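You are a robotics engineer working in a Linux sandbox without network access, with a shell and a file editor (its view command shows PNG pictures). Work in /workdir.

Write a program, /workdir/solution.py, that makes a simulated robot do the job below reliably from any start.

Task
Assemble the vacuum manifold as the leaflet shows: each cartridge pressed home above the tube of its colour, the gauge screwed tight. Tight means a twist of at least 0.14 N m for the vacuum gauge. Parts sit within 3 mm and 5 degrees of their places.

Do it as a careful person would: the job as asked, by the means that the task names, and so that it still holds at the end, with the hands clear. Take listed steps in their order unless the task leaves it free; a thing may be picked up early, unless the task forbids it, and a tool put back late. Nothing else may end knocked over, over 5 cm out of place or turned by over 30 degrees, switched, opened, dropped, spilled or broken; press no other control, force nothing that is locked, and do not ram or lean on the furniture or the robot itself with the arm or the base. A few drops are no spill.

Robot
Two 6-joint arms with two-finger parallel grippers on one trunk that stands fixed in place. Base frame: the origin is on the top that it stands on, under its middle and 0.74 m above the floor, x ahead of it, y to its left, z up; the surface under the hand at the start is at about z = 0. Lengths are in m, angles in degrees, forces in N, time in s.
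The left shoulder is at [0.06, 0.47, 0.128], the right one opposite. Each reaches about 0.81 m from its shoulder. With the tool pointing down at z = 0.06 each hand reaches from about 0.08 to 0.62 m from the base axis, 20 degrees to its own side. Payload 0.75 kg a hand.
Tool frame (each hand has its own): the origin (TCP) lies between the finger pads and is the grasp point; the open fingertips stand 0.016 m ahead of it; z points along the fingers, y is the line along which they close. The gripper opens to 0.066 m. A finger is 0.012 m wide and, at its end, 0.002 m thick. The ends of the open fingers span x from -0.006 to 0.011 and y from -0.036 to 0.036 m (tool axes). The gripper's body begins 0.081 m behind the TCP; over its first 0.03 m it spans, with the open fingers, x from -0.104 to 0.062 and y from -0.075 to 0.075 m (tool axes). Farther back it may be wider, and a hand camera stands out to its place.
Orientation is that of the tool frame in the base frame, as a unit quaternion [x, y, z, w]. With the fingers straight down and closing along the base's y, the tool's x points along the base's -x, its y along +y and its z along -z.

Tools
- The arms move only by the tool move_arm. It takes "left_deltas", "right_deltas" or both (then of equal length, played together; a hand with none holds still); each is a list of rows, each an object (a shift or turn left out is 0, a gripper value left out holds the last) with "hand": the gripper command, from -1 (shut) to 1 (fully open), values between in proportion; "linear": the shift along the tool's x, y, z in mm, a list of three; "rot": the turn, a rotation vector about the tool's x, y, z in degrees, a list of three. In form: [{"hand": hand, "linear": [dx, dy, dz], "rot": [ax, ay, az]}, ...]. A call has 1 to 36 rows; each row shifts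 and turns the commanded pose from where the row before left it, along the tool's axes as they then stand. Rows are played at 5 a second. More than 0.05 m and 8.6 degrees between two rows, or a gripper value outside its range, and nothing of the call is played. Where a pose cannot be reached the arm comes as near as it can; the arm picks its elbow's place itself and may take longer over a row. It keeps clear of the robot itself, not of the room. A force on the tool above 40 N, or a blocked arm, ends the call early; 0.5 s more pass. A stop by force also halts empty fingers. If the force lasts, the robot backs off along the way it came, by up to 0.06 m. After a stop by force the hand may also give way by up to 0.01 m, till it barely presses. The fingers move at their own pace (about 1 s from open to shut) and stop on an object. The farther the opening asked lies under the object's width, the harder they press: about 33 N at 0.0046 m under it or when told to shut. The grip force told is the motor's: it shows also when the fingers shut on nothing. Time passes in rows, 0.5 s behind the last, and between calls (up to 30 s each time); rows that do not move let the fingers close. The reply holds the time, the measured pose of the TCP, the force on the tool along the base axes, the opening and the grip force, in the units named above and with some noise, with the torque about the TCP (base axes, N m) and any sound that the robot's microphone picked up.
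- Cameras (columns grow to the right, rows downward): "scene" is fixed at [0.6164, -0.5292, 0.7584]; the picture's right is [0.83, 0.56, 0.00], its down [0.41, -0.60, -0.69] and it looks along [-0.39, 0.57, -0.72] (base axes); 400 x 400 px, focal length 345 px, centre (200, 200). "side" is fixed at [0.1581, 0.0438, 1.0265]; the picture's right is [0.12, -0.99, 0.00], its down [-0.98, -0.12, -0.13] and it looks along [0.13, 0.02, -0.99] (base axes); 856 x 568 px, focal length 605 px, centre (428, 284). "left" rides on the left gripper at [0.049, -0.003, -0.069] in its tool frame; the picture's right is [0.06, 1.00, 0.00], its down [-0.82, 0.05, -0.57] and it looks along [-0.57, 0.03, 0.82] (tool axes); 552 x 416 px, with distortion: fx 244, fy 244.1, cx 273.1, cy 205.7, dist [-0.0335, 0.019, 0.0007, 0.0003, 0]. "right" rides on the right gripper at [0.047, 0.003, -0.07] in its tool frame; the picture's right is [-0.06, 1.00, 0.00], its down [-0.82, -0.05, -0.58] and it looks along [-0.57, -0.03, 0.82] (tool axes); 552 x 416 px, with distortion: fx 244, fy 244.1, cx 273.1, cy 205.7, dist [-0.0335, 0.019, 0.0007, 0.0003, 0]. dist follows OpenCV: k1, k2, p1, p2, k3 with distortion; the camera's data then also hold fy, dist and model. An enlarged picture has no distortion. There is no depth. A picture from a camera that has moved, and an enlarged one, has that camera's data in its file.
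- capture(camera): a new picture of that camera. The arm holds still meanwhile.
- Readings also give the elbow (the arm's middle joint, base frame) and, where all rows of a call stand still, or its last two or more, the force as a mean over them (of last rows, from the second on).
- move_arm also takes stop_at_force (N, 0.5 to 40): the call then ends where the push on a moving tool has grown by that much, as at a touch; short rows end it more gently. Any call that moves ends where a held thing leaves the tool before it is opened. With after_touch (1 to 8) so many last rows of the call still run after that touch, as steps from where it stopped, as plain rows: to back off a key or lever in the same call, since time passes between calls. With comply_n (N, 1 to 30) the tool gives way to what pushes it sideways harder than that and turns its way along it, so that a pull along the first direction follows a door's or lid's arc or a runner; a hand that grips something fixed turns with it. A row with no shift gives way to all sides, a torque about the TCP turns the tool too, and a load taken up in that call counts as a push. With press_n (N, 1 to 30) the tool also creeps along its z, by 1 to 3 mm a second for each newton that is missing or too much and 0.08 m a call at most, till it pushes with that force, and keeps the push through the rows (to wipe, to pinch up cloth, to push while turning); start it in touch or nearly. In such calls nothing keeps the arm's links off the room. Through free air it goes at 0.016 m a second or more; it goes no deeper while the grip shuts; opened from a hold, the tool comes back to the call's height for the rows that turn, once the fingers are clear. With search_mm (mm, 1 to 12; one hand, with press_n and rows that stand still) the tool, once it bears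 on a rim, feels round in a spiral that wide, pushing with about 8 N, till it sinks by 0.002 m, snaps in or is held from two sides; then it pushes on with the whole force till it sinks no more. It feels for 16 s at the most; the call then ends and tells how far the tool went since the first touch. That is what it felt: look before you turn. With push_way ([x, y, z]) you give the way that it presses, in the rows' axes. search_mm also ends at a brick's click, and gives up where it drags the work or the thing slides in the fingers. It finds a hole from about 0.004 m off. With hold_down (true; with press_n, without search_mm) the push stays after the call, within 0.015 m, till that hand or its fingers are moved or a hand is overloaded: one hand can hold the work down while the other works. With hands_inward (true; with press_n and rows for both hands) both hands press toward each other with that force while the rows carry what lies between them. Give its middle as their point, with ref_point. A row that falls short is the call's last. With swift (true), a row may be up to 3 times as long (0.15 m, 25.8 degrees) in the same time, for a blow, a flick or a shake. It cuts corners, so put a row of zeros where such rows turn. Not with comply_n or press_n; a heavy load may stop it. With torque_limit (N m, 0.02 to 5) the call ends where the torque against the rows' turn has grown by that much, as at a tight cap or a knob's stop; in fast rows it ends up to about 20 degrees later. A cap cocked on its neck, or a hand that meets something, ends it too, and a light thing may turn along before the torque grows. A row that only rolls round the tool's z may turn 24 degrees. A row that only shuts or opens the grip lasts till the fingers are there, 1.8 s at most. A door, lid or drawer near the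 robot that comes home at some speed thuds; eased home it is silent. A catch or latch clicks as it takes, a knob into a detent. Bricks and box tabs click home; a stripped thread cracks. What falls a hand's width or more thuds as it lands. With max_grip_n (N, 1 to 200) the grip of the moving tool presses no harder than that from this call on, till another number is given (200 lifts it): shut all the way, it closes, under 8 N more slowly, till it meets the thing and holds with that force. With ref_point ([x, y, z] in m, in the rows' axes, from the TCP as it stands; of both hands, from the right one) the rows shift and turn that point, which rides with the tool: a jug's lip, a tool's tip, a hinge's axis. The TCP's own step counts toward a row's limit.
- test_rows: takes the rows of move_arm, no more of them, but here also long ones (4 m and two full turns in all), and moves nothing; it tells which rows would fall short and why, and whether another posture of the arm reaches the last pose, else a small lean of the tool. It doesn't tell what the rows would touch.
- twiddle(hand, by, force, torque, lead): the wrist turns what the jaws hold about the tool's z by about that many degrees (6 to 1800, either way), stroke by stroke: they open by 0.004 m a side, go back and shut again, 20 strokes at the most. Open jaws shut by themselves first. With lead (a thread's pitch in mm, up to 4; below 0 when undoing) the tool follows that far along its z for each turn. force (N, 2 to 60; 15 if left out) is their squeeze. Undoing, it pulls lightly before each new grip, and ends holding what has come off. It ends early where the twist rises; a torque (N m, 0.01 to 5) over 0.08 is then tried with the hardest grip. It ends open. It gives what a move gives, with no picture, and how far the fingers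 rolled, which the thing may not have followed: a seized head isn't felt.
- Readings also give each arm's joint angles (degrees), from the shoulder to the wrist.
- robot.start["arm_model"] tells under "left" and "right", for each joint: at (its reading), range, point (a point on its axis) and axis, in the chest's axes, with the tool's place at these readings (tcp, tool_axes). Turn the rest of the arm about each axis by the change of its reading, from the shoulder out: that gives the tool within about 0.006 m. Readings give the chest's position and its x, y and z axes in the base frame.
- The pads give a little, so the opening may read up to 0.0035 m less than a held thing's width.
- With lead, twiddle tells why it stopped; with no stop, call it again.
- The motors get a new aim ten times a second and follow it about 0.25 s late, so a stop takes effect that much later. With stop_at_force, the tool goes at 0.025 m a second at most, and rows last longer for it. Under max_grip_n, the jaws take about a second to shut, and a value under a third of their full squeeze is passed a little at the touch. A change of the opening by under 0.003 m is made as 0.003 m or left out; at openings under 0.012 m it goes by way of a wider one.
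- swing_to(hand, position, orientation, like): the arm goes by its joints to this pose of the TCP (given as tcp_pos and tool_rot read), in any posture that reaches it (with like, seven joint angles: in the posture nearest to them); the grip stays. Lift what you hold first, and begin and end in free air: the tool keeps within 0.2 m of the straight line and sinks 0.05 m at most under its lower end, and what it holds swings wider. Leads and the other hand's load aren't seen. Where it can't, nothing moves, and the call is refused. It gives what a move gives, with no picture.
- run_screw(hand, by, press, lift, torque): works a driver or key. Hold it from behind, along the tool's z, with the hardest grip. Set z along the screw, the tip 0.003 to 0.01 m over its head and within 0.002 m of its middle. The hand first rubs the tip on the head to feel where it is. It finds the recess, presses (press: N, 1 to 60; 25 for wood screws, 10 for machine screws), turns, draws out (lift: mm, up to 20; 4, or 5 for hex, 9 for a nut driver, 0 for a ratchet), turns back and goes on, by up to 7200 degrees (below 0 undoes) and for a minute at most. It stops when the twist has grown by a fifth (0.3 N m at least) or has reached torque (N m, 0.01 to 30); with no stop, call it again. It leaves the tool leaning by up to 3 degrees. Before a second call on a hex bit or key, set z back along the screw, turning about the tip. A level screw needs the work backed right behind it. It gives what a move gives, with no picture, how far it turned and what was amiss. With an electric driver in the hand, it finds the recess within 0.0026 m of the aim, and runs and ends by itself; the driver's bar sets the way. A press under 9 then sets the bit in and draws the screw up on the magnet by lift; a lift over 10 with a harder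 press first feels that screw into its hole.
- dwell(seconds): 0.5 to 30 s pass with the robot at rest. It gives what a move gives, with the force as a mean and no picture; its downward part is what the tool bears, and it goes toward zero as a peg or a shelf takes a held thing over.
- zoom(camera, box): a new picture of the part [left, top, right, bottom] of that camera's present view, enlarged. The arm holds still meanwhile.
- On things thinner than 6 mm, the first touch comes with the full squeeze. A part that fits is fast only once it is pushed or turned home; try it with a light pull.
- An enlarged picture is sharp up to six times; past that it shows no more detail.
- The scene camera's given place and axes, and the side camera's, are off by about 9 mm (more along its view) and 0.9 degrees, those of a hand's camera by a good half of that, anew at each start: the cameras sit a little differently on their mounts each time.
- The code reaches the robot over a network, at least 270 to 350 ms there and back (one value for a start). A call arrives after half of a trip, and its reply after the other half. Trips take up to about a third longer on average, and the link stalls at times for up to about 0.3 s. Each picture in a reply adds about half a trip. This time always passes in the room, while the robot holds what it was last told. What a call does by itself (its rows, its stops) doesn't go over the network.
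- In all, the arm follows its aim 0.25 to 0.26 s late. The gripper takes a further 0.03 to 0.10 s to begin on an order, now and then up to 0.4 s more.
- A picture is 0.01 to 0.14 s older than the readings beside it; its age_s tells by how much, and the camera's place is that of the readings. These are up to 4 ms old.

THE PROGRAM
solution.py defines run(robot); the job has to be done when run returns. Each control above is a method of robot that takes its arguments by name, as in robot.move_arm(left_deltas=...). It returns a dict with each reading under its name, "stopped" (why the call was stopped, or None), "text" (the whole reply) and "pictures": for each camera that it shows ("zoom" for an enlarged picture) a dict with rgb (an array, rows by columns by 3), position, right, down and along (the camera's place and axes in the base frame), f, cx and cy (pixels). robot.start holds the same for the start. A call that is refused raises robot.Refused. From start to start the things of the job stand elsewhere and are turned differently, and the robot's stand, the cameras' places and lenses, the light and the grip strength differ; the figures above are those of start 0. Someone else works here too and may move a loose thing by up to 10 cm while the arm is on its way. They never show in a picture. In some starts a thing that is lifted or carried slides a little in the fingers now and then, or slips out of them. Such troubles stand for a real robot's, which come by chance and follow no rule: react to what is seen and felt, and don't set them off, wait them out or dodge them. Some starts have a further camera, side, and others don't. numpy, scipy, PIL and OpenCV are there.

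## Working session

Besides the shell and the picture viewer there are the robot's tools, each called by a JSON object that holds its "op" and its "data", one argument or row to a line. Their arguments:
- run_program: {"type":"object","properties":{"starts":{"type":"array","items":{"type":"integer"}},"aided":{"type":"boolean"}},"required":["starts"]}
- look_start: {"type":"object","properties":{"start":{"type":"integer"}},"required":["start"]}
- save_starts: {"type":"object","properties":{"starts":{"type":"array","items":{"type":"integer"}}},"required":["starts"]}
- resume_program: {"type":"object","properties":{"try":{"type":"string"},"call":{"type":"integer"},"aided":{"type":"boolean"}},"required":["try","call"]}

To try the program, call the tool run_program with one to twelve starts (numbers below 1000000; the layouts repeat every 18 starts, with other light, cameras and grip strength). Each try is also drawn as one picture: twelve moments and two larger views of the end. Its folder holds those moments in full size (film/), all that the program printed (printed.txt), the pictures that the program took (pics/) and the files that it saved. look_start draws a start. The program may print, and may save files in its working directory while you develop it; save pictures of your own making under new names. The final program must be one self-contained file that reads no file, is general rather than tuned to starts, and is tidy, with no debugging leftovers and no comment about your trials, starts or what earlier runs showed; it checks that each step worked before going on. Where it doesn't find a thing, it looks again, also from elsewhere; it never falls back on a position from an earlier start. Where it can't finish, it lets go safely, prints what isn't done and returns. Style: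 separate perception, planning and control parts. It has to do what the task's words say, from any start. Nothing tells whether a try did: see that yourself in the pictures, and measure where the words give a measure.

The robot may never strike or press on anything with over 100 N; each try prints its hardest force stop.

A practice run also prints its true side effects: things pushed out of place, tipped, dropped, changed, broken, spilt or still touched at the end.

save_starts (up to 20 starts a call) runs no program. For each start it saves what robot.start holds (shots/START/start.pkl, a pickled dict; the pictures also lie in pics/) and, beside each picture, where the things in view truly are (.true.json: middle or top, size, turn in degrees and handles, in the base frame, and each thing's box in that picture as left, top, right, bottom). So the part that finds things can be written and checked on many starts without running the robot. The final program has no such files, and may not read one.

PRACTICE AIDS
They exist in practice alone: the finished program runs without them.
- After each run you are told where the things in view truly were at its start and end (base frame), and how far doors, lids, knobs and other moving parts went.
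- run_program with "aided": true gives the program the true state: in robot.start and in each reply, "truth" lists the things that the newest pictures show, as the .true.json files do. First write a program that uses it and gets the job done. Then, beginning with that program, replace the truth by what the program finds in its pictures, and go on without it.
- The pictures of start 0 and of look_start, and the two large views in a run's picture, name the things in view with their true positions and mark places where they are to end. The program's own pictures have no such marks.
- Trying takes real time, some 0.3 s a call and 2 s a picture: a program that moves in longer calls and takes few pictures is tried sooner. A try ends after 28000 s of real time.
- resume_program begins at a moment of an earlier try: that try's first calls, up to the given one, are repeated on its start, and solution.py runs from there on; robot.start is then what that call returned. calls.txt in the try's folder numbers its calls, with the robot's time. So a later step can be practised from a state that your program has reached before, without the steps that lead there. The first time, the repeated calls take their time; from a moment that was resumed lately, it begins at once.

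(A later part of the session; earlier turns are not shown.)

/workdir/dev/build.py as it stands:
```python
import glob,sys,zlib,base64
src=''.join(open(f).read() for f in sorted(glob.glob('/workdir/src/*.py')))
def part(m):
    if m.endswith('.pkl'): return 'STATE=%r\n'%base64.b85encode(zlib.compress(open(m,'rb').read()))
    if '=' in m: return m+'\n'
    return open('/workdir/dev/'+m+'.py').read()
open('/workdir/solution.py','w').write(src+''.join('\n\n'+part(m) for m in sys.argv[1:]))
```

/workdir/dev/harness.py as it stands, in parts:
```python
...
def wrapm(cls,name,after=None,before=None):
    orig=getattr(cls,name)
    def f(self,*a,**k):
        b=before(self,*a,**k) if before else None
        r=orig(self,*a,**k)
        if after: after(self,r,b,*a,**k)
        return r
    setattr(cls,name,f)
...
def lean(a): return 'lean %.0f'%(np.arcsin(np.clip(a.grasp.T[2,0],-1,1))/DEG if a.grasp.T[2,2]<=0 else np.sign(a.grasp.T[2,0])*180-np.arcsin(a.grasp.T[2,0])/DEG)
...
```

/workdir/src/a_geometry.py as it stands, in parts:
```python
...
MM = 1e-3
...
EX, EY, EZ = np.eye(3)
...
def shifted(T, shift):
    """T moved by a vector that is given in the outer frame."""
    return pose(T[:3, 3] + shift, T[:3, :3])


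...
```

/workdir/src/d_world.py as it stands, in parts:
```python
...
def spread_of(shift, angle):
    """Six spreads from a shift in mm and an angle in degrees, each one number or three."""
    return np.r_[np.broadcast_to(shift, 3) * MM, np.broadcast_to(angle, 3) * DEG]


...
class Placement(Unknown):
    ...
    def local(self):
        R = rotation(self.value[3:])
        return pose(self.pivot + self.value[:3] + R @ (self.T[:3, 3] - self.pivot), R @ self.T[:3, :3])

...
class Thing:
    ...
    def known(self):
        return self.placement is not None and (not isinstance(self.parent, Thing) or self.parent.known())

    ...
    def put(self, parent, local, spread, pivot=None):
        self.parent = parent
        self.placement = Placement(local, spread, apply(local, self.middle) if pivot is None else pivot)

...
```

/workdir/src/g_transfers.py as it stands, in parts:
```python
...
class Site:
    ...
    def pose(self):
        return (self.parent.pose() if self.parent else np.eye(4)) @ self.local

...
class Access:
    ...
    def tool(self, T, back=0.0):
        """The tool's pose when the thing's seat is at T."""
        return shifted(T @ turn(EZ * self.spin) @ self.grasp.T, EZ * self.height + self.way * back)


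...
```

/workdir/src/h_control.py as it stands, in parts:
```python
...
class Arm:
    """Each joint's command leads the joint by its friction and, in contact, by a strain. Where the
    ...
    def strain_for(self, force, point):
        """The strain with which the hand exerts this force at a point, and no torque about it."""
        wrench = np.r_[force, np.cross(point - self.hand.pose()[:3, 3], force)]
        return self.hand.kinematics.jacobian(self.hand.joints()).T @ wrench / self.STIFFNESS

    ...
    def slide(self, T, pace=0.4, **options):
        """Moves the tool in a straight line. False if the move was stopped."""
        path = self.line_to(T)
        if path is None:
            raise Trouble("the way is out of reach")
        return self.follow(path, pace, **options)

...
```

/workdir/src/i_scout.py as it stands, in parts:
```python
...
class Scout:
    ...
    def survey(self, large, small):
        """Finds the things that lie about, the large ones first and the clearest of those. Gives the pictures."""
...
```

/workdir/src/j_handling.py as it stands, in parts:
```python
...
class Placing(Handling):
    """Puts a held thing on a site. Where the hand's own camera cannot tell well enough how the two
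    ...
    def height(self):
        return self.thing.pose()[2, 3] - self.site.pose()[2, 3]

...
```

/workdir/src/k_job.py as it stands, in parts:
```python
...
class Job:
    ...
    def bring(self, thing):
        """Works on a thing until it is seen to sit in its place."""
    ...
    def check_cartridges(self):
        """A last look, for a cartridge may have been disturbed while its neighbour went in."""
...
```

```bash
cd /workdir; cat > dev/snap.py <<'E'
_call2=Arm.call
def _deaf(s,**k):
    r=_call2(s,**k); s.heard=''; return r
Arm.call=_deaf
PROV={'red cartridge':'shallow','yellow cartridge':'fake','blue cartridge':'shallow'}
_go=Placing.go_down; _press=Placing.press; _rel=Placing.release
def _godown(s,height,aim=(0,0,0)):
    if 'shallow' in PROV.get(s.thing.name,'') and s.site.snaps:
        s.arm.slide(s.tool(0,aim),pace=0.2,strain=0)
        if s.height()>6.5*MM: s.arm.slide(s.tool(0,aim),strain=s.arm.strain_for(-0.5*EZ,s.site.pose()[:3,3]))
        return
    return _go(s,height,aim)
def _pr(s):
    if 'shallow' in PROV.get(s.thing.name,''): return say('PROVOKED no press')
    return _press(s)
def _re(s):
    _rel(s)
    if s.site.snaps and 'fake' in PROV.pop(s.thing.name,'') and s.thing.known(): say('PROVOKED fake'); s.thing.put(s.thing.parent,shifted(s.thing.placement.local(),EZ*3.2*MM),spread_of(2,2))
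Placing.go_down=_godown; Placing.press=_pr; Placing.release=_re
wrapm(Placing,'press_in_place',before=lambda s,a:say('PRESS IN PLACE',s.thing.name,lean(a),off(s)),after=lambda s,r,b,a:say('PRESSED',off(s) if s.thing.known() else 'LOST'))
wrapm(Scout,'assign',after=lambda s,r,b,t,sites:say('ASSIGNED',t.name,t.parent and t.parent.name))
def _short(s):
    s.survey()
    for thing in [s.lid,*s.cartridges.values()]: s.bring(thing); s.done.append(thing)
    s.check_cartridges()
Job.assemble=_short
E
python3 dev/build.py harness LIMIT=300 snap
```

```text
(no output)
```

{"op": "run_program", "data": {
  "starts": [122,128,135]
}}

```text
start 122: the program ran to its end; ended at 429 s after 242 calls; force stops 0; side effects: none; picture: runs/053_start122/film.png
truly, at the start (base frame, m): manifold tank middle [0.354, -0.006, 0.053], turned 13.0 degrees; collection rack middle [0.417, 0.225, 0.042], turned 71.0 degrees; manifold lid middle [0.047, 0.261, 0.016], turned 118.0 degrees; red collection tube middle [0.181, -0.218, 0.042], turned -76.0 degrees; yellow collection tube middle [0.193, -0.266, 0.042], turned -76.0 degrees; blue collection tube middle [0.169, -0.169, 0.042], turned -76.0 degrees; vacuum gauge middle [0.235, -0.313, 0.04], turned -76.0 degrees; red cartridge middle [0.349, -0.139, 0.009], turned -80.0 degrees; yellow cartridge middle [0.308, 0.195, 0.009], turned -18.0 degrees; blue cartridge middle [0.365, -0.307, 0.009], turned -95.0 degrees; cartridge stand middle [0.217, -0.24, 0.016], turned -76.0 degrees; leaflet middle [0.615, 0.065, 0.133], turned -94.0 degrees
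truly, at the end (base frame, m): manifold tank middle [0.354, -0.006, 0.053], turned 13.0 degrees; collection rack middle [0.417, 0.225, 0.042], turned 71.0 degrees; manifold lid middle [0.342, -0.007, 0.116], turned 13.0 degrees; red collection tube middle [0.181, -0.218, 0.042], turned -76.0 degrees; yellow collection tube middle [0.193, -0.266, 0.042], turned -76.0 degrees; blue collection tube middle [0.169, -0.169, 0.042], turned -76.0 degrees; vacuum gauge middle [0.235, -0.313, 0.04], turned -76.0 degrees; red cartridge middle [0.276, -0.023, 0.157], turned -37.0 degrees; yellow cartridge middle [0.309, -0.015, 0.157], turned 18.0 degrees; blue cartridge middle [0.342, -0.007, 0.157], turned -48.0 degrees; cartridge stand middle [0.217, -0.24, 0.016], turned -76.0 degrees; glassware stand middle [0.165, -0.83, 0.017], turned -90.0 degrees
The manifold is assembled.

start 128: the program ran to its end; ended at 496 s after 285 calls; force stops 0; side effects: none; picture: runs/053_start128/film.png
truly, at the start (base frame, m): manifold tank middle [0.267, 0.031, 0.053], turned -109.0 degrees; collection rack middle [0.337, 0.336, 0.042], turned -63.0 degrees; manifold lid middle [0.059, 0.256, 0.016], turned 31.0 degrees; red collection tube middle [0.206, -0.255, 0.042], turned -76.0 degrees; yellow collection tube middle [0.219, -0.303, 0.042], turned -76.0 degrees; blue collection tube middle [0.194, -0.206, 0.042], turned -76.0 degrees; vacuum gauge middle [0.261, -0.349, 0.04], turned -76.0 degrees; red cartridge middle [0.127, 0.0, 0.009], turned 169.0 degrees; yellow cartridge middle [0.067, -0.275, 0.009], turned 71.0 degrees; blue cartridge middle [0.388, -0.1, 0.009], turned 98.0 degrees; cartridge stand middle [0.243, -0.276, 0.016], turned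 -76.0 degrees; leaflet middle [0.56, -0.042, 0.133], turned -96.0 degrees
truly, at the end (base frame, m): manifold tank middle [0.267, 0.031, 0.053], turned -109.0 degrees; collection rack middle [0.337, 0.336, 0.042], turned -63.0 degrees; manifold lid middle [0.271, 0.043, 0.116], turned -108.0 degrees; red collection tube middle [0.206, -0.255, 0.042], turned -76.0 degrees; yellow collection tube middle [0.219, -0.303, 0.042], turned -76.0 degrees; blue collection tube middle [0.194, -0.206, 0.042], turned -76.0 degrees; vacuum gauge middle [0.261, -0.349, 0.04], turned -76.0 degrees; red cartridge middle [0.293, 0.107, 0.157], turned 52.0 degrees; yellow cartridge middle [0.282, 0.075, 0.157], turned -34.0 degrees; blue cartridge middle [0.271, 0.042, 0.157], turned -41.0 degrees; cartridge stand middle [0.243, -0.276, 0.016], turned -76.0 degrees
The manifold is assembled.

start 135: the program ran to its end; ended at 505 s after 301 calls; force stops 0; side effects: yellow cartridge is still touched; picture: runs/053_start135/film.png
truly, at the start (base frame, m): manifold tank middle [0.299, 0.038, 0.053], turned 0.0 degrees; collection rack middle [0.443, 0.198, 0.042], turned -92.0 degrees; manifold lid middle [0.173, 0.249, 0.016], turned -78.0 degrees; red collection tube middle [0.23, -0.237, 0.042], turned -101.0 degrees; yellow collection tube middle [0.221, -0.286, 0.042], turned -101.0 degrees; blue collection tube middle [0.24, -0.188, 0.042], turned -101.0 degrees; vacuum gauge middle [0.239, -0.346, 0.04], turned -101.0 degrees; red cartridge middle [0.227, -0.087, 0.009], turned -94.0 degrees; yellow cartridge middle [0.356, -0.073, 0.009], turned 129.0 degrees; blue cartridge middle [0.383, -0.164, 0.009], turned 5.0 degrees; cartridge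 stand middle [0.254, -0.273, 0.016], turned -101.0 degrees; leaflet middle [0.605, -0.01, 0.133], turned -90.0 degrees
truly, at the end (base frame, m): manifold tank middle [0.299, 0.038, 0.053], turned 0.0 degrees; collection rack middle [0.443, 0.198, 0.042], turned -92.0 degrees; manifold lid middle [0.289, 0.039, 0.116], turned 0.0 degrees; red collection tube middle [0.23, -0.237, 0.042], turned -101.0 degrees; yellow collection tube middle [0.221, -0.286, 0.042], turned -101.0 degrees; blue collection tube middle [0.24, -0.188, 0.042], turned -101.0 degrees; vacuum gauge middle [0.239, -0.346, 0.04], turned -101.0 degrees; red cartridge middle [0.221, 0.039, 0.157], turned -51.0 degrees; yellow cartridge middle [0.255, 0.039, 0.171], turned -35.0 degrees; blue cartridge middle [0.383, -0.164, 0.009], turned 5.0 degrees; leaflet middle [0.605, -0.01, 0.133], turned -90.0 degrees; cartridge stand middle [0.254, -0.273, 0.016], turned -101.0 degrees
t" not in self.robot.test_rows(**{self.hand.name + "_deltas": rows})["text"]
                                     ~~~~~~~~~~~~~~~~~~~~^^^^^^^^^^^^^^^^^^^^^^^^^^^^^^^^^^^^^^
  File "solution.py", line 2615, in f
    if len(self.log)>globals().get('LIMIT',700): raise RuntimeError('call limit')
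                                                 ^^^^^^^^^^^^^^^^^^^^^^^^^^^^^^^^
RuntimeError: call limit
```

```bash
cd /workdir; grep -h "PRESS\|PROV\|TROUBLE\|PLACED\|Traceback" runs/053_start*/notes.txt | cut -c1-170 | head -70; python3 dev/lint.py; python3 dev/build.py; wc solution.py; grep -n "harness\|note(\|PROV\|truth\|open(" solution.py | head
```

```text
 68 PLACED lid [-1.   0.1 -0.3] tilt [ 0.1 -0.6] 
 99 PROVOKED no press
104 PLACED red cartridge [-0.1  0.3  5.8] tilt [0.1 0.1] 
114 PRESS IN PLACE red cartridge lean -40 [ 0.  -0.1  5.8] tilt [0.2 0.1]
127 PRESSED [ 0.  -0.   0.6] tilt [-0.1  0.1]
159 PROVOKED fake
159 PLACED yellow cartridge [-0.1 -0.1  3.9] tilt [-0.3  0. ] 
169 PRESS IN PLACE yellow cartridge lean 50 [0.2 0.7 0.7] tilt [-0.6 -0.6]
178 PRESSED [-0.1  0.1  0.6] tilt [-0.4 -0.1]
207 PROVOKED no press
212 PLACED blue cartridge [-0.   0.2  5.7] tilt [-0.7  0.4] 
222 PRESS IN PLACE blue cartridge lean -50 [-0.1 -0.   5.7] tilt [-0.7  0.5]
235 PRESSED [-0.  -0.1  0.8] tilt [-0.2 -0.1]
 51 TROUBLE the lid is not where it was
 87 PLACED lid [-0.2  0.5 -0. ] tilt [-0.4  0.2] 
124 PROVOKED no press
129 PLACED red cartridge [-0.2 -0.2  5.7] tilt [-0.3  0.4] 
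139 PRESS IN PLACE red cartridge lean -50 [ 0.3 -0.3  5.9] tilt [-0.5  0.6]
152 PRESSED [ 0.4 -0.1  0.8] tilt [0.1 0.3]
185 PROVOKED fake
185 PLACED yellow cartridge [0.1 0.1 3.8] tilt [-0.5  0.1] 
195 PRESS IN PLACE yellow cartridge lean -50 [0.2 1.1 0.8] tilt [-0.2 -0.3]
204 PRESSED [ 0.  -0.1  0.8] tilt [0.2 0.4]
241 PROVOKED no press
246 PLACED blue cartridge [ 0.  -0.1  6.8] tilt [0.  0.7] 
256 PRESS IN PLACE blue cartridge lean -40 [ 0.6 -0.3  7. ] tilt [0.1 0.7]
278 PRESSED [0.2 0.2 1. ] tilt [-0.5 -0.7]
170 TROUBLE the lid does not go in
183 PLACED lid [-0.3 -0.4 -0.1] tilt [-0.   0.2] 
226 PLACED lid [-0.9 -0.5  0.4] tilt [-0.3 -0.9] 
251 PROVOKED no press
256 PLACED red cartridge [ 0.2 -0.2  5.9] tilt [ 0.2 -0.6] 
266 PRESS IN PLACE red cartridge lean -40 [-0.3  0.3  5.9] tilt [ 0.8 -1.1]
279 PRESSED [-0.   0.3  1.1] tilt [ 0. -1.]
301 Traceback (most recent call last):
Traceback (most recent call last):
once: ['__add__']
attrs never read: []
unused in extend {'parent'}
unused in approach {'blind'}
  2605  15461 130428 solution.py
```

{"op": "run_program", "data": {
  "starts": [144,145,146,147,148,149,150,151,152,153,154,155]
}}

```text
start 144: the program ran to its end; ended at 814 s after 408 calls; force stops 0; side effects: none; picture: runs/054_start144/film.png
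truly, at the start (base frame, m): manifold tank middle [0.391, 0.036, 0.053], turned 95.0 degrees; collection rack middle [0.508, 0.219, 0.042], turned 94.0 degrees; manifold lid middle [0.276, 0.257, 0.016], turned -95.0 degrees; red collection tube middle [0.287, -0.218, 0.042], turned -84.0 degrees; yellow collection tube middle [0.292, -0.268, 0.042], turned -84.0 degrees; blue collection tube middle [0.282, -0.168, 0.042], turned -84.0 degrees; vacuum gauge middle [0.327, -0.32, 0.04], turned -84.0 degrees; red cartridge middle [0.285, -0.063, 0.009], turned 41.0 degrees; yellow cartridge middle [0.273, 0.076, 0.008], turned 50.0 degrees; blue cartridge middle [0.473, -0.055, 0.009], turned 89.0 degrees; cartridge stand middle [0.32, -0.245, 0.016], turned -84.0 degrees; leaflet middle [0.659, 0.108, 0.133], turned -92.0 degrees
truly, at the end (base frame, m): manifold tank middle [0.391, 0.036, 0.053], turned 95.0 degrees; collection rack middle [0.393, 0.027, 0.056], turned 95.0 degrees; manifold lid middle [0.392, 0.026, 0.116], turned 94.0 degrees; red collection tube middle [0.4, -0.04, 0.057], turned -127.0 degrees; yellow collection tube middle [0.397, -0.006, 0.057], turned -126.0 degrees; blue collection tube middle [0.394, 0.027, 0.057], turned -160.0 degrees; vacuum gauge middle [0.386, 0.096, 0.14], turned 105.0 degrees; red cartridge middle [0.397, -0.042, 0.157], turned -46.0 degrees; yellow cartridge middle [0.395, -0.008, 0.157], turned 76.0 degrees; blue cartridge middle [0.392, 0.026, 0.157], turned 174.0 degrees; cartridge stand middle [0.318, -0.246, 0.016], turned -84.0 degrees; top plate middle [0.325, 0.865, 0.014], turned -84.0 degrees; glassware stand middle [0.215, -0.88, 0.017], turned -90.0 degrees
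The manifold is assembled.

start 145: the program ran to its end; ended at 747 s after 362 calls; force stops 0; side effects: none; picture: runs/054_start145/film.png
truly, at the start (base frame, m): manifold tank middle [0.254, -0.043, 0.053], turned 87.0 degrees; collection rack middle [0.531, 0.261, 0.042], turned -138.0 degrees; manifold lid middle [0.038, 0.158, 0.016], turned 134.0 degrees; red collection tube middle [0.243, -0.321, 0.042], turned -78.0 degrees; yellow collection tube middle [0.253, -0.37, 0.042], turned -78.0 degrees; blue collection tube middle [0.232, -0.272, 0.042], turned -78.0 degrees; vacuum gauge middle [0.294, -0.418, 0.04], turned -78.0 degrees; red cartridge middle [0.385, -0.132, 0.008], turned -24.0 degrees; yellow cartridge middle [0.403, 0.008, 0.009], turned -153.0 degrees; blue cartridge middle [0.113, -0.002, 0.009], turned 133.0 degrees; cartridge stand middle [0.278, -0.344, 0.016], turned -78.0 degrees
truly, at the end (base frame, m): manifold tank middle [0.254, -0.043, 0.053], turned 87.0 degrees; collection rack middle [0.252, -0.053, 0.056], turned 87.0 degrees; manifold lid middle [0.252, -0.055, 0.116], turned 87.0 degrees; red collection tube middle [0.249, -0.12, 0.057], turned -123.0 degrees; yellow collection tube middle [0.251, -0.086, 0.057], turned -113.0 degrees; blue collection tube middle [0.253, -0.052, 0.057], turned 47.0 degrees; vacuum gauge middle [0.256, 0.015, 0.14], turned -23.0 degrees; red cartridge middle [0.248, -0.123, 0.157], turned -47.0 degrees; yellow cartridge middle [0.25, -0.089, 0.157], turned -173.0 degrees; blue cartridge middle [0.252, -0.055, 0.157], turned 28.0 degrees; cartridge stand middle [0.277, -0.345, 0.016], turned -78.0 degrees; top plate middle [0.275, 0.815, 0.014],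 turned -84.0 degrees; green chloride ball middle [0.265, 0.912, 0.034], turned -90.0 degrees; purple sodium ball middle [0.325, 0.912, 0.034], turned -90.0 degrees
The manifold is assembled.

start 146: the program ran to its end; ended at 789 s after 399 calls; force stops 0; side effects: none; picture: runs/054_start146/film.png
truly, at the start (base frame, m): manifold tank middle [0.267, 0.031, 0.053], turned -109.0 degrees; collection rack middle [0.337, 0.336, 0.042], turned -63.0 degrees; manifold lid middle [0.059, 0.256, 0.016], turned 31.0 degrees; red collection tube middle [0.207, -0.254, 0.042], turned -76.0 degrees; yellow collection tube middle [0.219, -0.303, 0.042], turned -76.0 degrees; blue collection tube middle [0.194, -0.206, 0.042], turned -76.0 degrees; vacuum gauge middle [0.261, -0.349, 0.04], turned -76.0 degrees; red cartridge middle [0.127, 0.0, 0.009], turned 169.0 degrees; yellow cartridge middle [0.067, -0.275, 0.009], turned 71.0 degrees; blue cartridge middle [0.388, -0.099, 0.009], turned 98.0 degrees; cartridge stand middle [0.243, -0.276, 0.016], turned -76.0 degrees; leaflet middle [0.56, -0.042, 0.133], turned -96.0 degrees
truly, at the end (base frame, m): manifold tank middle [0.267, 0.032, 0.053], turned -109.0 degrees; collection rack middle [0.271, 0.043, 0.056], turned -109.0 degrees; manifold lid middle [0.27, 0.044, 0.116], turned -109.0 degrees; red collection tube middle [0.292, 0.107, 0.057], turned -64.0 degrees; yellow collection tube middle [0.282, 0.076, 0.057], turned -49.0 degrees; blue collection tube middle [0.271, 0.043, 0.057], turned -68.0 degrees; vacuum gauge middle [0.247, -0.023, 0.14], turned -39.0 degrees; red cartridge middle [0.293, 0.108, 0.157], turned 73.0 degrees; yellow cartridge middle [0.281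, 0.075, 0.157], turned -39.0 degrees; blue cartridge middle [0.27, 0.044, 0.157], turned -37.0 degrees; cartridge stand middle [0.241, -0.279, 0.016], turned -75.0 degrees; top plate middle [0.225, 0.815, 0.014], turned -84.0 degrees; purple sodium ball middle [0.275, 0.912, 0.034], turned -90.0 degrees
The manifold is assembled.

start 147: the program ran to its end; ended at 779 s after 389 calls; force stops 0; side effects: none; picture: runs/054_start147/film.png
truly, at the start (base frame, m): manifold tank middle [0.198, 0.039, 0.053], turned -7.0 degrees; collection rack middle [0.384, 0.392, 0.042], turned 113.0 degrees; manifold lid middle [0.155, 0.294, 0.016], turned 19.0 degrees; red collection tube middle [0.271, -0.191, 0.042], turned -97.0 degrees; yellow collection tube middle [0.265, -0.241, 0.042], turned -97.0 degrees; blue collection tube middle [0.277, -0.142, 0.042], turned -97.0 degrees; vacuum gauge middle [0.289, -0.299, 0.04], turned -97.0 degrees; red cartridge middle [0.305, -0.379, 0.009], turned -91.0 degrees; yellow cartridge middle [0.18, -0.227, 0.009], turned -55.0 degrees; blue cartridge middle [0.09, -0.067, 0.009], turned -35.0 degrees; cartridge stand middle [0.298, -0.225, 0.016], turned -97.0 degrees; leaflet middle [0.506, -0.039, 0.133], turned -90.0 degrees
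truly, at the end (base frame, m): manifold tank middle [0.198, 0.039, 0.053], turned -7.0 degrees; collection rack middle [0.188, 0.039, 0.056], turned -7.0 degrees; manifold lid middle [0.188, 0.04, 0.116], turned -7.0 degrees; red collection tube middle [0.121, 0.048, 0.057], turned -76.0 degrees; yellow collection tube middle [0.155, 0.043, 0.057], turned -67.0 degrees; blue collection tube middle [0.189, 0.039, 0.057], turned -68.0 degrees; vacuum gauge middle [0.257, 0.031, 0.14], turned -67.0 degrees; red cartridge middle [0.12, 0.048, 0.157], turned -63.0 degrees; yellow cartridge middle [0.154, 0.044, 0.157], turned -35.0 degrees; blue cartridge middle [0.188, 0.04, 0.157], turned 68.0 degrees; cartridge stand middle [0.297, -0.226, 0.016], turned -97.0 degrees; top plate middle [0.225, 0.865, 0.014], turned -84.0 degrees
The manifold is assembled.

start 148: the program ran to its end; ended at 715 s after 377 calls; force stops 0; side effects: none; picture: runs/054_start148/film.png
truly, at the start (base frame, m): manifold tank middle [0.22, -0.005, 0.053], turned -5.0 degrees; collection rack middle [0.268, 0.396, 0.042], turned 36.0 degrees; manifold lid middle [0.112, 0.268, 0.016], turned 93.0 degrees; red collection tube middle [0.265, -0.225, 0.042], turned -90.0 degrees; yellow collection tube middle [0.265, -0.275, 0.042], turned -90.0 degrees; blue collection tube middle [0.265, -0.175, 0.042], turned -90.0 degrees; vacuum gauge middle [0.295, -0.33, 0.04], turned -90.0 degrees; red cartridge middle [0.102, -0.263, 0.009], turned 122.0 degrees; yellow cartridge middle [0.36, 0.116, 0.009], turned -30.0 degrees; blue cartridge middle [0.442, -0.121, 0.009], turned -65.0 degrees; cartridge stand middle [0.295, -0.255, 0.016], turned -90.0 degrees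; leaflet middle [0.615, -0.055, 0.133], turned -85.0 degrees
truly, at the end (base frame, m): manifold tank middle [0.22, -0.006, 0.053], turned -5.0 degrees; collection rack middle [0.21, -0.004, 0.056], turned -5.0 degrees; manifold lid middle [0.208, -0.006, 0.116], turned -5.0 degrees; red collection tube middle [0.142, 0.003, 0.057], turned -44.0 degrees; yellow collection tube middle [0.177, -0.001, 0.057], turned -54.0 degrees; blue collection tube middle [0.211, -0.004, 0.057], turned -65.0 degrees; vacuum gauge middle [0.278, -0.013, 0.14], turned -55.0 degrees; red cartridge middle [0.141, 0.0, 0.157], turned -65.0 degrees; yellow cartridge middle [0.175, -0.003, 0.157], turned 44.0 degrees; blue cartridge middle [0.208, -0.006, 0.157], turned -25.0 degrees; cartridge stand middle [0.293, -0.256, 0.016], turned -90.0 degrees; top plate middle [0.275, 0.865, 0.014], turned -84.0 degrees; glassware stand middle [0.165, -0.88, 0.017], turned -90.0 degrees
The manifold is assembled.

start 149: the program ran to its end; ended at 999 s after 465 calls; force stops 0; side effects: none; picture: runs/054_start149/film.png
truly, at the start (base frame, m): manifold tank middle [0.391, 0.137, 0.053], turned -98.0 degrees; collection rack middle [0.503, 0.381, 0.042], turned 41.0 degrees; manifold lid middle [0.157, 0.292, 0.016], turned -19.0 degrees; red collection tube middle [0.198, -0.06, 0.042], turned -104.0 degrees; yellow collection tube middle [0.186, -0.109, 0.042], turned -104.0 degrees; blue collection tube middle [0.211, -0.012, 0.042], turned -104.0 degrees; vacuum gauge middle [0.201, -0.169, 0.04], turned -104.0 degrees; red cartridge middle [0.386, -0.137, 0.009], turned 8.0 degrees; yellow cartridge middle [0.254, 0.135, 0.008], turned 117.0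 degrees; blue cartridge middle [0.31, -0.051, 0.008], turned -45.0 degrees; cartridge stand middle [0.22, -0.097, 0.016], turned -104.0 degrees; leaflet middle [0.637, 0.03, 0.133], turned -85.0 degrees
truly, at the end (base frame, m): manifold tank middle [0.391, 0.137, 0.053], turned -98.0 degrees; collection rack middle [0.391, 0.147, 0.056], turned -98.0 degrees; manifold lid middle [0.391, 0.147, 0.116], turned -98.0 degrees; red collection tube middle [0.401, 0.214, 0.057], turned -38.0 degrees; yellow collection tube middle [0.395, 0.181, 0.057], turned -51.0 degrees; blue collection tube middle [0.392, 0.146, 0.057], turned 131.0 degrees; vacuum gauge middle [0.382, 0.078, 0.14], turned -77.0 degrees; red cartridge middle [0.401, 0.215, 0.157], turned -155.0 degrees; yellow cartridge middle [0.396, 0.181, 0.157], turned -169.0 degrees; blue cartridge middle [0.391, 0.148, 0.157], turned -137.0 degrees; glassware stand middle [0.215, -0.83, 0.017], turned -90.0 degrees
The manifold is assembled.

start 150: the program ran to its end; ended at 793 s after 394 calls; force stops 0; side effects: none; picture: runs/054_start150/film.png
truly, at the start (base frame, m): manifold tank middle [0.319, -0.054, 0.053], turned 135.0 degrees; collection rack middle [0.371, 0.304, 0.042], turned 42.0 degrees; manifold lid middle [0.182, 0.116, 0.016], turned -180.0 degrees; red collection tube middle [0.295, -0.291, 0.042], turned -91.0 degrees; yellow collection tube middle [0.294, -0.341, 0.042], turned -91.0 degrees; blue collection tube middle [0.297, -0.241, 0.042], turned -91.0 degrees; vacuum gauge middle [0.323, -0.396, 0.04], turned -91.0 degrees; red cartridge middle [0.218, -0.346, 0.009], turned 109.0 degrees; yellow cartridge middle [0.161, -0.332, 0.009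], turned 106.0 degrees; blue cartridge middle [0.086, -0.15, 0.009], turned -36.0 degrees; cartridge stand middle [0.325, -0.321, 0.016], turned -91.0 degrees
truly, at the end (base frame, m): manifold tank middle [0.319, -0.054, 0.053], turned 135.0 degrees; collection rack middle [0.326, -0.06, 0.056], turned 134.0 degrees; manifold lid middle [0.327, -0.06, 0.116], turned 135.0 degrees; red collection tube middle [0.373, -0.109, 0.057], turned -86.0 degrees; yellow collection tube middle [0.35, -0.085, 0.057], turned -75.0 degrees; blue collection tube middle [0.326, -0.059, 0.057], turned -95.0 degrees; vacuum gauge middle [0.277, -0.011, 0.14], turned -45.0 degrees; red cartridge middle [0.375, -0.109, 0.157], turned -46.0 degrees; yellow cartridge middle [0.351, -0.085, 0.157], turned -142.0 degrees; blue cartridge middle [0.327, -0.06, 0.157], turned -164.0 degrees; cartridge stand middle [0.322, -0.322, 0.016], turned -91.0 degrees
The manifold is assembled.

start 151: the program ran to its end; ended at 775 s after 405 calls; force stops 0; side effects: none; picture: runs/054_start151/film.png
truly, at the start (base frame, m): manifold tank middle [0.28, 0.079, 0.053], turned 1.0 degrees; collection rack middle [0.381, 0.356, 0.042], turned -76.0 degrees; manifold lid middle [0.102, 0.291, 0.016], turned -145.0 degrees; red collection tube middle [0.187, -0.213, 0.042], turned -88.0 degrees; yellow collection tube middle [0.188, -0.263, 0.042], turned -88.0 degrees; blue collection tube middle [0.185, -0.163, 0.042], turned -88.0 degrees; vacuum gauge middle [0.22, -0.317, 0.04], turned -88.0 degrees; red cartridge middle [0.347, -0.121, 0.009], turned 149.0 degrees; yellow cartridge middle [0.125, -0.028, 0.009], turned 68.0 degrees; blue cartridge middle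 [0.419, -0.184, 0.009], turned -86.0 degrees; cartridge stand middle [0.217, -0.242, 0.016], turned -88.0 degrees; leaflet middle [0.607, 0.03, 0.133], turned -84.0 degrees
truly, at the end (base frame, m): manifold tank middle [0.281, 0.079, 0.053], turned 1.0 degrees; collection rack middle [0.269, 0.08, 0.056], turned 1.0 degrees; manifold lid middle [0.27, 0.079, 0.116], turned 1.0 degrees; red collection tube middle [0.202, 0.078, 0.057], turned -59.0 degrees; yellow collection tube middle [0.235, 0.079, 0.057], turned -58.0 degrees; blue collection tube middle [0.268, 0.08, 0.057], turned -69.0 degrees; vacuum gauge middle [0.34, 0.08, 0.14], turned -48.0 degrees; red cartridge middle [0.202, 0.078, 0.157], turned -40.0 degrees; yellow cartridge middle [0.236, 0.078, 0.157], turned -48.0 degrees; blue cartridge middle [0.27, 0.079, 0.157], turned -45.0 degrees; cartridge stand middle [0.217, -0.243, 0.016], turned -88.0 degrees; glassware stand middle [0.165, -0.83, 0.017], turned -90.0 degrees
The manifold is assembled.

start 152: the program ran to its end; ended at 780 s after 376 calls; force stops 0; side effects: none; picture: runs/054_start152/film.png
truly, at the start (base frame, m): manifold tank middle [0.328, 0.063, 0.053], turned 94.0 degrees; collection rack middle [0.448, 0.372, 0.042], turned -101.0 degrees; manifold lid middle [0.076, 0.207, 0.016], turned -120.0 degrees; red collection tube middle [0.223, -0.18, 0.042], turned -94.0 degrees; yellow collection tube middle [0.22, -0.23, 0.042], turned -94.0 degrees; blue collection tube middle [0.226, -0.13, 0.042], turned -94.0 degrees; vacuum gauge middle [0.246, -0.287, 0.04], turned -94.0 degrees; red cartridge middle [0.444, 0.075, 0.009], turned 96.0 degrees; yellow cartridge middle [0.449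, -0.258, 0.009], turned -170.0 degrees; blue cartridge middle [0.384, -0.156, 0.009], turned -50.0 degrees; cartridge stand middle [0.251, -0.212, 0.016], turned -94.0 degrees; leaflet middle [0.602, 0.009, 0.133], turned -90.0 degrees
truly, at the end (base frame, m): manifold tank middle [0.328, 0.063, 0.053], turned 93.0 degrees; collection rack middle [0.329, 0.053, 0.056], turned 94.0 degrees; manifold lid middle [0.328, 0.053, 0.116], turned 93.0 degrees; red collection tube middle [0.334, -0.015, 0.057], turned 34.0 degrees; yellow collection tube middle [0.332, 0.019, 0.057], turned 43.0 degrees; blue collection tube middle [0.33, 0.053, 0.057], turned 165.0 degrees; vacuum gauge middle [0.324, 0.123, 0.14], turned 86.0 degrees; red cartridge middle [0.332, -0.015, 0.157], turned -126.0 degrees; yellow cartridge middle [0.33, 0.019, 0.157], turned 164.0 degrees; blue cartridge middle [0.328, 0.053, 0.157], turned 173.0 degrees; glassware stand middle [0.165, -0.83, 0.017], turned -90.0 degrees; cartridge stand middle [0.25, -0.212, 0.016], turned -94.0 degrees
The manifold is assembled.

start 153: the program ran to its end; ended at 738 s after 382 calls; force stops 0; side effects: none; picture: runs/054_start153/film.png
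truly, at the start (base frame, m): manifold tank middle [0.299, 0.038, 0.053], turned 0.0 degrees; collection rack middle [0.443, 0.198, 0.042], turned -92.0 degrees; manifold lid middle [0.173, 0.249, 0.016], turned -78.0 degrees; red collection tube middle [0.23, -0.237, 0.042], turned -101.0 degrees; yellow collection tube middle [0.221, -0.286, 0.042], turned -101.0 degrees; blue collection tube middle [0.24, -0.188, 0.042], turned -101.0 degrees; vacuum gauge middle [0.239, -0.346, 0.04], turned -101.0 degrees; red cartridge middle [0.227, -0.087, 0.009], turned -94.0 degrees; yellow cartridge middle [0.356, -0.073, 0.009], turned 129.0 degrees; blue cartridge middle [0.383, -0.165, 0.009], turned 5.0 degrees; cartridge stand middle [0.254, -0.273, 0.016], turned -101.0 degrees; leaflet middle [0.605, -0.01, 0.133], turned -90.0 degrees
truly, at the end (base frame, m): manifold tank middle [0.299, 0.038, 0.053], turned 0.0 degrees; collection rack middle [0.289, 0.04, 0.056], turned 0.0 degrees; manifold lid middle [0.289, 0.037, 0.116], turned 0.0 degrees; red collection tube middle [0.222, 0.041, 0.057], turned -63.0 degrees; yellow collection tube middle [0.255, 0.04, 0.057], turned -60.0 degrees; blue collection tube middle [0.289, 0.04, 0.057], turned -73.0 degrees; vacuum gauge middle [0.359, 0.037, 0.14], turned -90.0 degrees; red cartridge middle [0.221, 0.038, 0.157], turned -52.0 degrees; yellow cartridge middle [0.255, 0.038, 0.157], turned -21.0 degrees; blue cartridge middle [0.289, 0.037, 0.157], turned -41.0 degrees; cartridge stand middle [0.253, -0.274, 0.016], turned -101.0 degrees; top plate middle [0.275, 0.865, 0.014], turned -84.0 degrees
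The manifold is assembled.

start 154: the program ran to its end; ended at 681 s after 365 calls; force stops 0; side effects: none; picture: runs/054_start154/film.png
truly, at the start (base frame, m): manifold tank middle [0.251, -0.09, 0.053], turned 21.0 degrees; collection rack middle [0.299, 0.115, 0.042], turned 35.0 degrees; manifold lid middle [0.115, 0.125, 0.016], turned 80.0 degrees; red collection tube middle [0.215, -0.275, 0.042], turned -90.0 degrees; yellow collection tube middle [0.215, -0.325, 0.042], turned -90.0 degrees; blue collection tube middle [0.215, -0.225, 0.042], turned -90.0 degrees; vacuum gauge middle [0.245, -0.38, 0.04], turned -90.0 degrees; red cartridge middle [0.082, -0.228, 0.009], turned -165.0 degrees; yellow cartridge middle [0.381, -0.379, 0.009], turned -69.0 degrees; blue cartridge middle [0.363, -0.261, 0.009], turned 49.0 degrees; cartridge stand middle [0.245, -0.305, 0.016], turned -90.0 degrees
truly, at the end (base frame, m): manifold tank middle [0.252, -0.09, 0.053], turned 21.0 degrees; collection rack middle [0.242, -0.093, 0.056], turned 21.0 degrees; manifold lid middle [0.241, -0.094, 0.116], turned 21.0 degrees; red collection tube middle [0.179, -0.118, 0.057], turned -29.0 degrees; yellow collection tube middle [0.21, -0.105, 0.057], turned -19.0 degrees; blue collection tube middle [0.242, -0.093, 0.057], turned 140.0 degrees; vacuum gauge middle [0.306, -0.069, 0.14], turned -56.0 degrees; red cartridge middle [0.177, -0.118, 0.157], turned 160.0 degrees; yellow cartridge middle [0.209, -0.106, 0.157], turned -19.0 degrees; blue cartridge middle [0.241, -0.094, 0.157], turned -40.0 degrees; cartridge stand middle [0.245, -0.305, 0.016], turned -90.0 degrees
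The manifold is assembled.

start 155: the program ran to its end; ended at 754 s after 387 calls; force stops 0; side effects: none; picture: runs/054_start155/film.png
truly, at the start (base frame, m): manifold tank middle [0.293, -0.083, 0.053], turned -23.0 degrees; collection rack middle [0.404, 0.167, 0.042], turned -79.0 degrees; manifold lid middle [0.228, 0.077, 0.016], turned -12.0 degrees; red collection tube middle [0.305, -0.269, 0.042], turned -93.0 degrees; yellow collection tube middle [0.303, -0.319, 0.042], turned -93.0 degrees; blue collection tube middle [0.308, -0.219, 0.042], turned -93.0 degrees; vacuum gauge middle [0.331, -0.375, 0.04], turned -93.0 degrees; red cartridge middle [0.26, -0.51, 0.009], turned -75.0 degrees; yellow cartridge middle [0.113, -0.156, 0.009], turned 111.0 degrees; blue cartridge middle [0.217, -0.331, 0.009], turned -39.0 degrees; cartridge stand middle [0.334, -0.3, 0.016], turned -93.0 degrees; leaflet middle [0.582, -0.143, 0.133], turned -86.0 degrees; top plate middle [0.275, 0.815, 0.014], turned -84.0 degrees
truly, at the end (base frame, m): manifold tank middle [0.293, -0.083, 0.053], turned -23.0 degrees; collection rack middle [0.283, -0.078, 0.056], turned -23.0 degrees; manifold lid middle [0.284, -0.08, 0.116], turned -23.0 degrees; red collection tube middle [0.221, -0.052, 0.057], turned -64.0 degrees; yellow collection tube middle [0.252, -0.065, 0.057], turned -29.0 degrees; blue collection tube middle [0.283, -0.077, 0.057], turned -73.0 degrees; vacuum gauge middle [0.348, -0.107, 0.14], turned -65.0 degrees; red cartridge middle [0.221, -0.053, 0.157], turned -174.0 degrees; yellow cartridge middle [0.252, -0.066, 0.157], turned -53.0 degrees; blue cartridge middle [0.283, -0.079, 0.157], turned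 -43.0 degrees; cartridge stand middle [0.332, -0.302, 0.016], turned -93.0 degrees
The manifold is assembled.
```

```bash
cd /workdir; ls runs/054_start149; sed -n 1,6p runs/054_start149/calls.txt | cut -c1-260; for d in runs/054_start*; do echo "== $d: $(cat $d/printed.txt | tr '\n' '|' | cut -c1-300)"; grep -c . $d/calls.txt; grep -i "twiddle" $d/calls.txt | cut -c1-330 | tail -3; done
```

```text
calls.txt
film
film.png
pics
printed.txt
solution.py
1 0.2 s test_rows
2 5.0 s move_arm
3 5.4 s test_rows
4 9.7 s move_arm
5 10.0 s capture
6 10.6 s test_rows
== runs/054_start144: The manifold is assembled.|
408
== runs/054_start145: The manifold is assembled.|
362
== runs/054_start146: The manifold is assembled.|
399
== runs/054_start147: The manifold is assembled.|
389
== runs/054_start148: The manifold is assembled.|
377
== runs/054_start149: The manifold is assembled.|
465
== runs/054_start150: The manifold is assembled.|
394
== runs/054_start151: The manifold is assembled.|
405
== runs/054_start152: The manifold is assembled.|
376
== runs/054_start153: The manifold is assembled.|
382
== runs/054_start154: The manifold is assembled.|
365
== runs/054_start155: The manifold is assembled.|
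387
```

View /workdir/runs/054_start149/film.png

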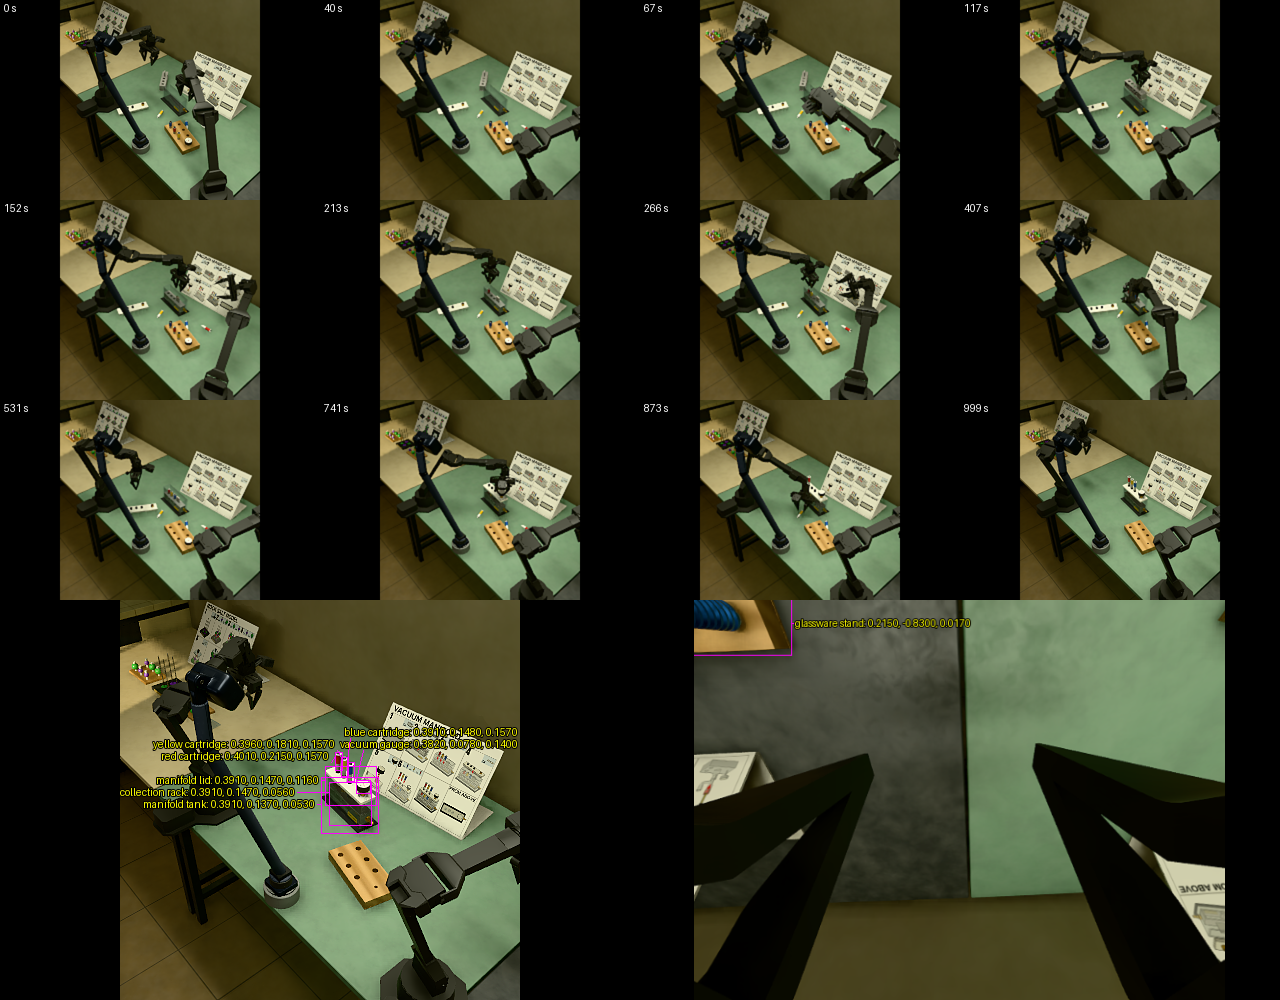

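```bash
cd /workdir; awk '$1>=38 && $1<=125 && $4!="test_rows"{printf "%s:%s:%s ", $1,$2,$4}' runs/054_start149/calls.txt; echo; ls runs/054_start149/pics | grep png | head -70 | tr '\n' ' '; echo; cat dev/mm.py
```

```text
38:86.0:move_arm 40:91.8:move_arm 41:92.1:capture 42:94.7:move_arm 43:95.0:zoom 44:97.5:move_arm 45:99.0:move_arm 46:101.2:move_arm 47:101.5:zoom 49:109.3:move_arm 50:109.7:zoom 51:112.1:move_arm 53:114.3:move_arm 54:114.7:capture 55:116.7:move_arm 56:117.1:zoom 58:122.3:move_arm 59:122.6:capture 60:123.3:zoom 61:124.0:zoom 62:126.2:move_arm 63:128.2:move_arm 64:128.5:zoom 65:129.2:zoom 66:132.0:move_arm 67:134.6:move_arm 68:137.1:move_arm 69:138.9:move_arm 70:140.7:move_arm 71:142.0:move_arm 72:144.5:move_arm 73:144.9:zoom 74:145.6:zoom 76:155.8:move_arm 78:159.6:move_arm 79:159.9:capture 80:162.7:move_arm 81:163.0:zoom 82:165.6:move_arm 83:167.0:move_arm 84:169.2:move_arm 85:169.6:zoom 87:174.8:move_arm 88:175.2:zoom 89:175.9:capture 90:178.7:move_arm 91:179.0:zoom 93:186.6:move_arm 94:186.9:capture 95:187.6:zoom 96:188.4:zoom 97:190.6:move_arm 98:192.6:move_arm 99:192.9:zoom 100:193.6:zoom 101:196.4:move_arm 102:198.3:move_arm 103:200.1:move_arm 104:201.3:move_arm 105:203.8:move_arm 106:204.2:zoom 107:204.9:zoom 109:213.2:move_arm 111:217.2:move_arm 112:217.6:capture 113:220.1:move_arm 114:220.4:zoom 115:223.0:move_arm 116:224.4:move_arm 117:226.6:move_arm 118:227.0:zoom 120:232.7:move_arm 121:233.0:zoom 122:233.8:capture 123:236.1:move_arm 124:238.5:move_arm 125:238.8:zoom 
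000_left.png 000_right.png 000_scene.png 000_side.png 006_left.png 010_left.png 014_left.png 018_left.png 022_left.png 030_right.png 033_right.png 037_right.png 041_right.png 045_right.png 054_left.png 056_zoom.png 061_zoom.png 065_zoom.png 069_left.png 072_zoom.png 075_right.png 076_zoom.png 078_zoom.png 081_zoom.png 082_zoom.png 092_zoom.png 093_zoom.png 100_left.png 102_zoom.png 107_zoom.png 110_zoom.png 111_left.png 114_zoom.png 117_right.png 118_zoom.png 119_zoom.png 123_zoom.png 124_zoom.png 131_zoom.png 132_zoom.png 138_left.png 140_zoom.png 145_zoom.png 148_zoom.png 149_left.png 152_zoom.png 156_right.png 157_zoom.png 158_zoom.png 163_zoom.png 164_zoom.png 170_zoom.png 171_zoom.png 178_left.png 180_zoom.png 184_zoom.png 188_zoom.png 189_left.png 191_zoom.png 193_zoom.png 200_zoom.png 203_left.png 205_zoom.png 210_left.png 216_left.png 222_right.png 228_left.png 232_left.png 235_left.png 238_left.png 
import sys,glob,cv2,numpy as np
d=glob.glob('/workdir/runs/%s*'%sys.argv[1])[0]; cols=int(sys.argv[2]); w=int(sys.argv[3])
calls=[l.split() for l in open(d+'/calls.txt')]; calls=[c for c in calls if len(c)>3 and c[3] in('capture','zoom')]
pics=[p for p in sorted(glob.glob(d+'/pics/*.png'),key=lambda p:int(p.split('/')[-1].split('_')[0])) if not p.split('/')[-1].startswith('000')]
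assert len(pics)==len(calls),(len(pics),len(calls))
M={int(c[0]):p for c,p in zip(calls,pics)}
ims=[]
for n in map(int,sys.argv[4:]):
    im=cv2.resize(cv2.imread(M[n]),(w,w*3//4),interpolation=cv2.INTER_AREA); cv2.putText(im,str(n),(4,18),0,0.6,(0,255,255),2); ims.append(im)
while len(ims)%cols: ims.append(0*ims[0])
cv2.imwrite('/workdir/pics/t.png',np.vstack([np.hstack(ims[i:i+cols]) for i in range(0,len(ims),cols)]))
```

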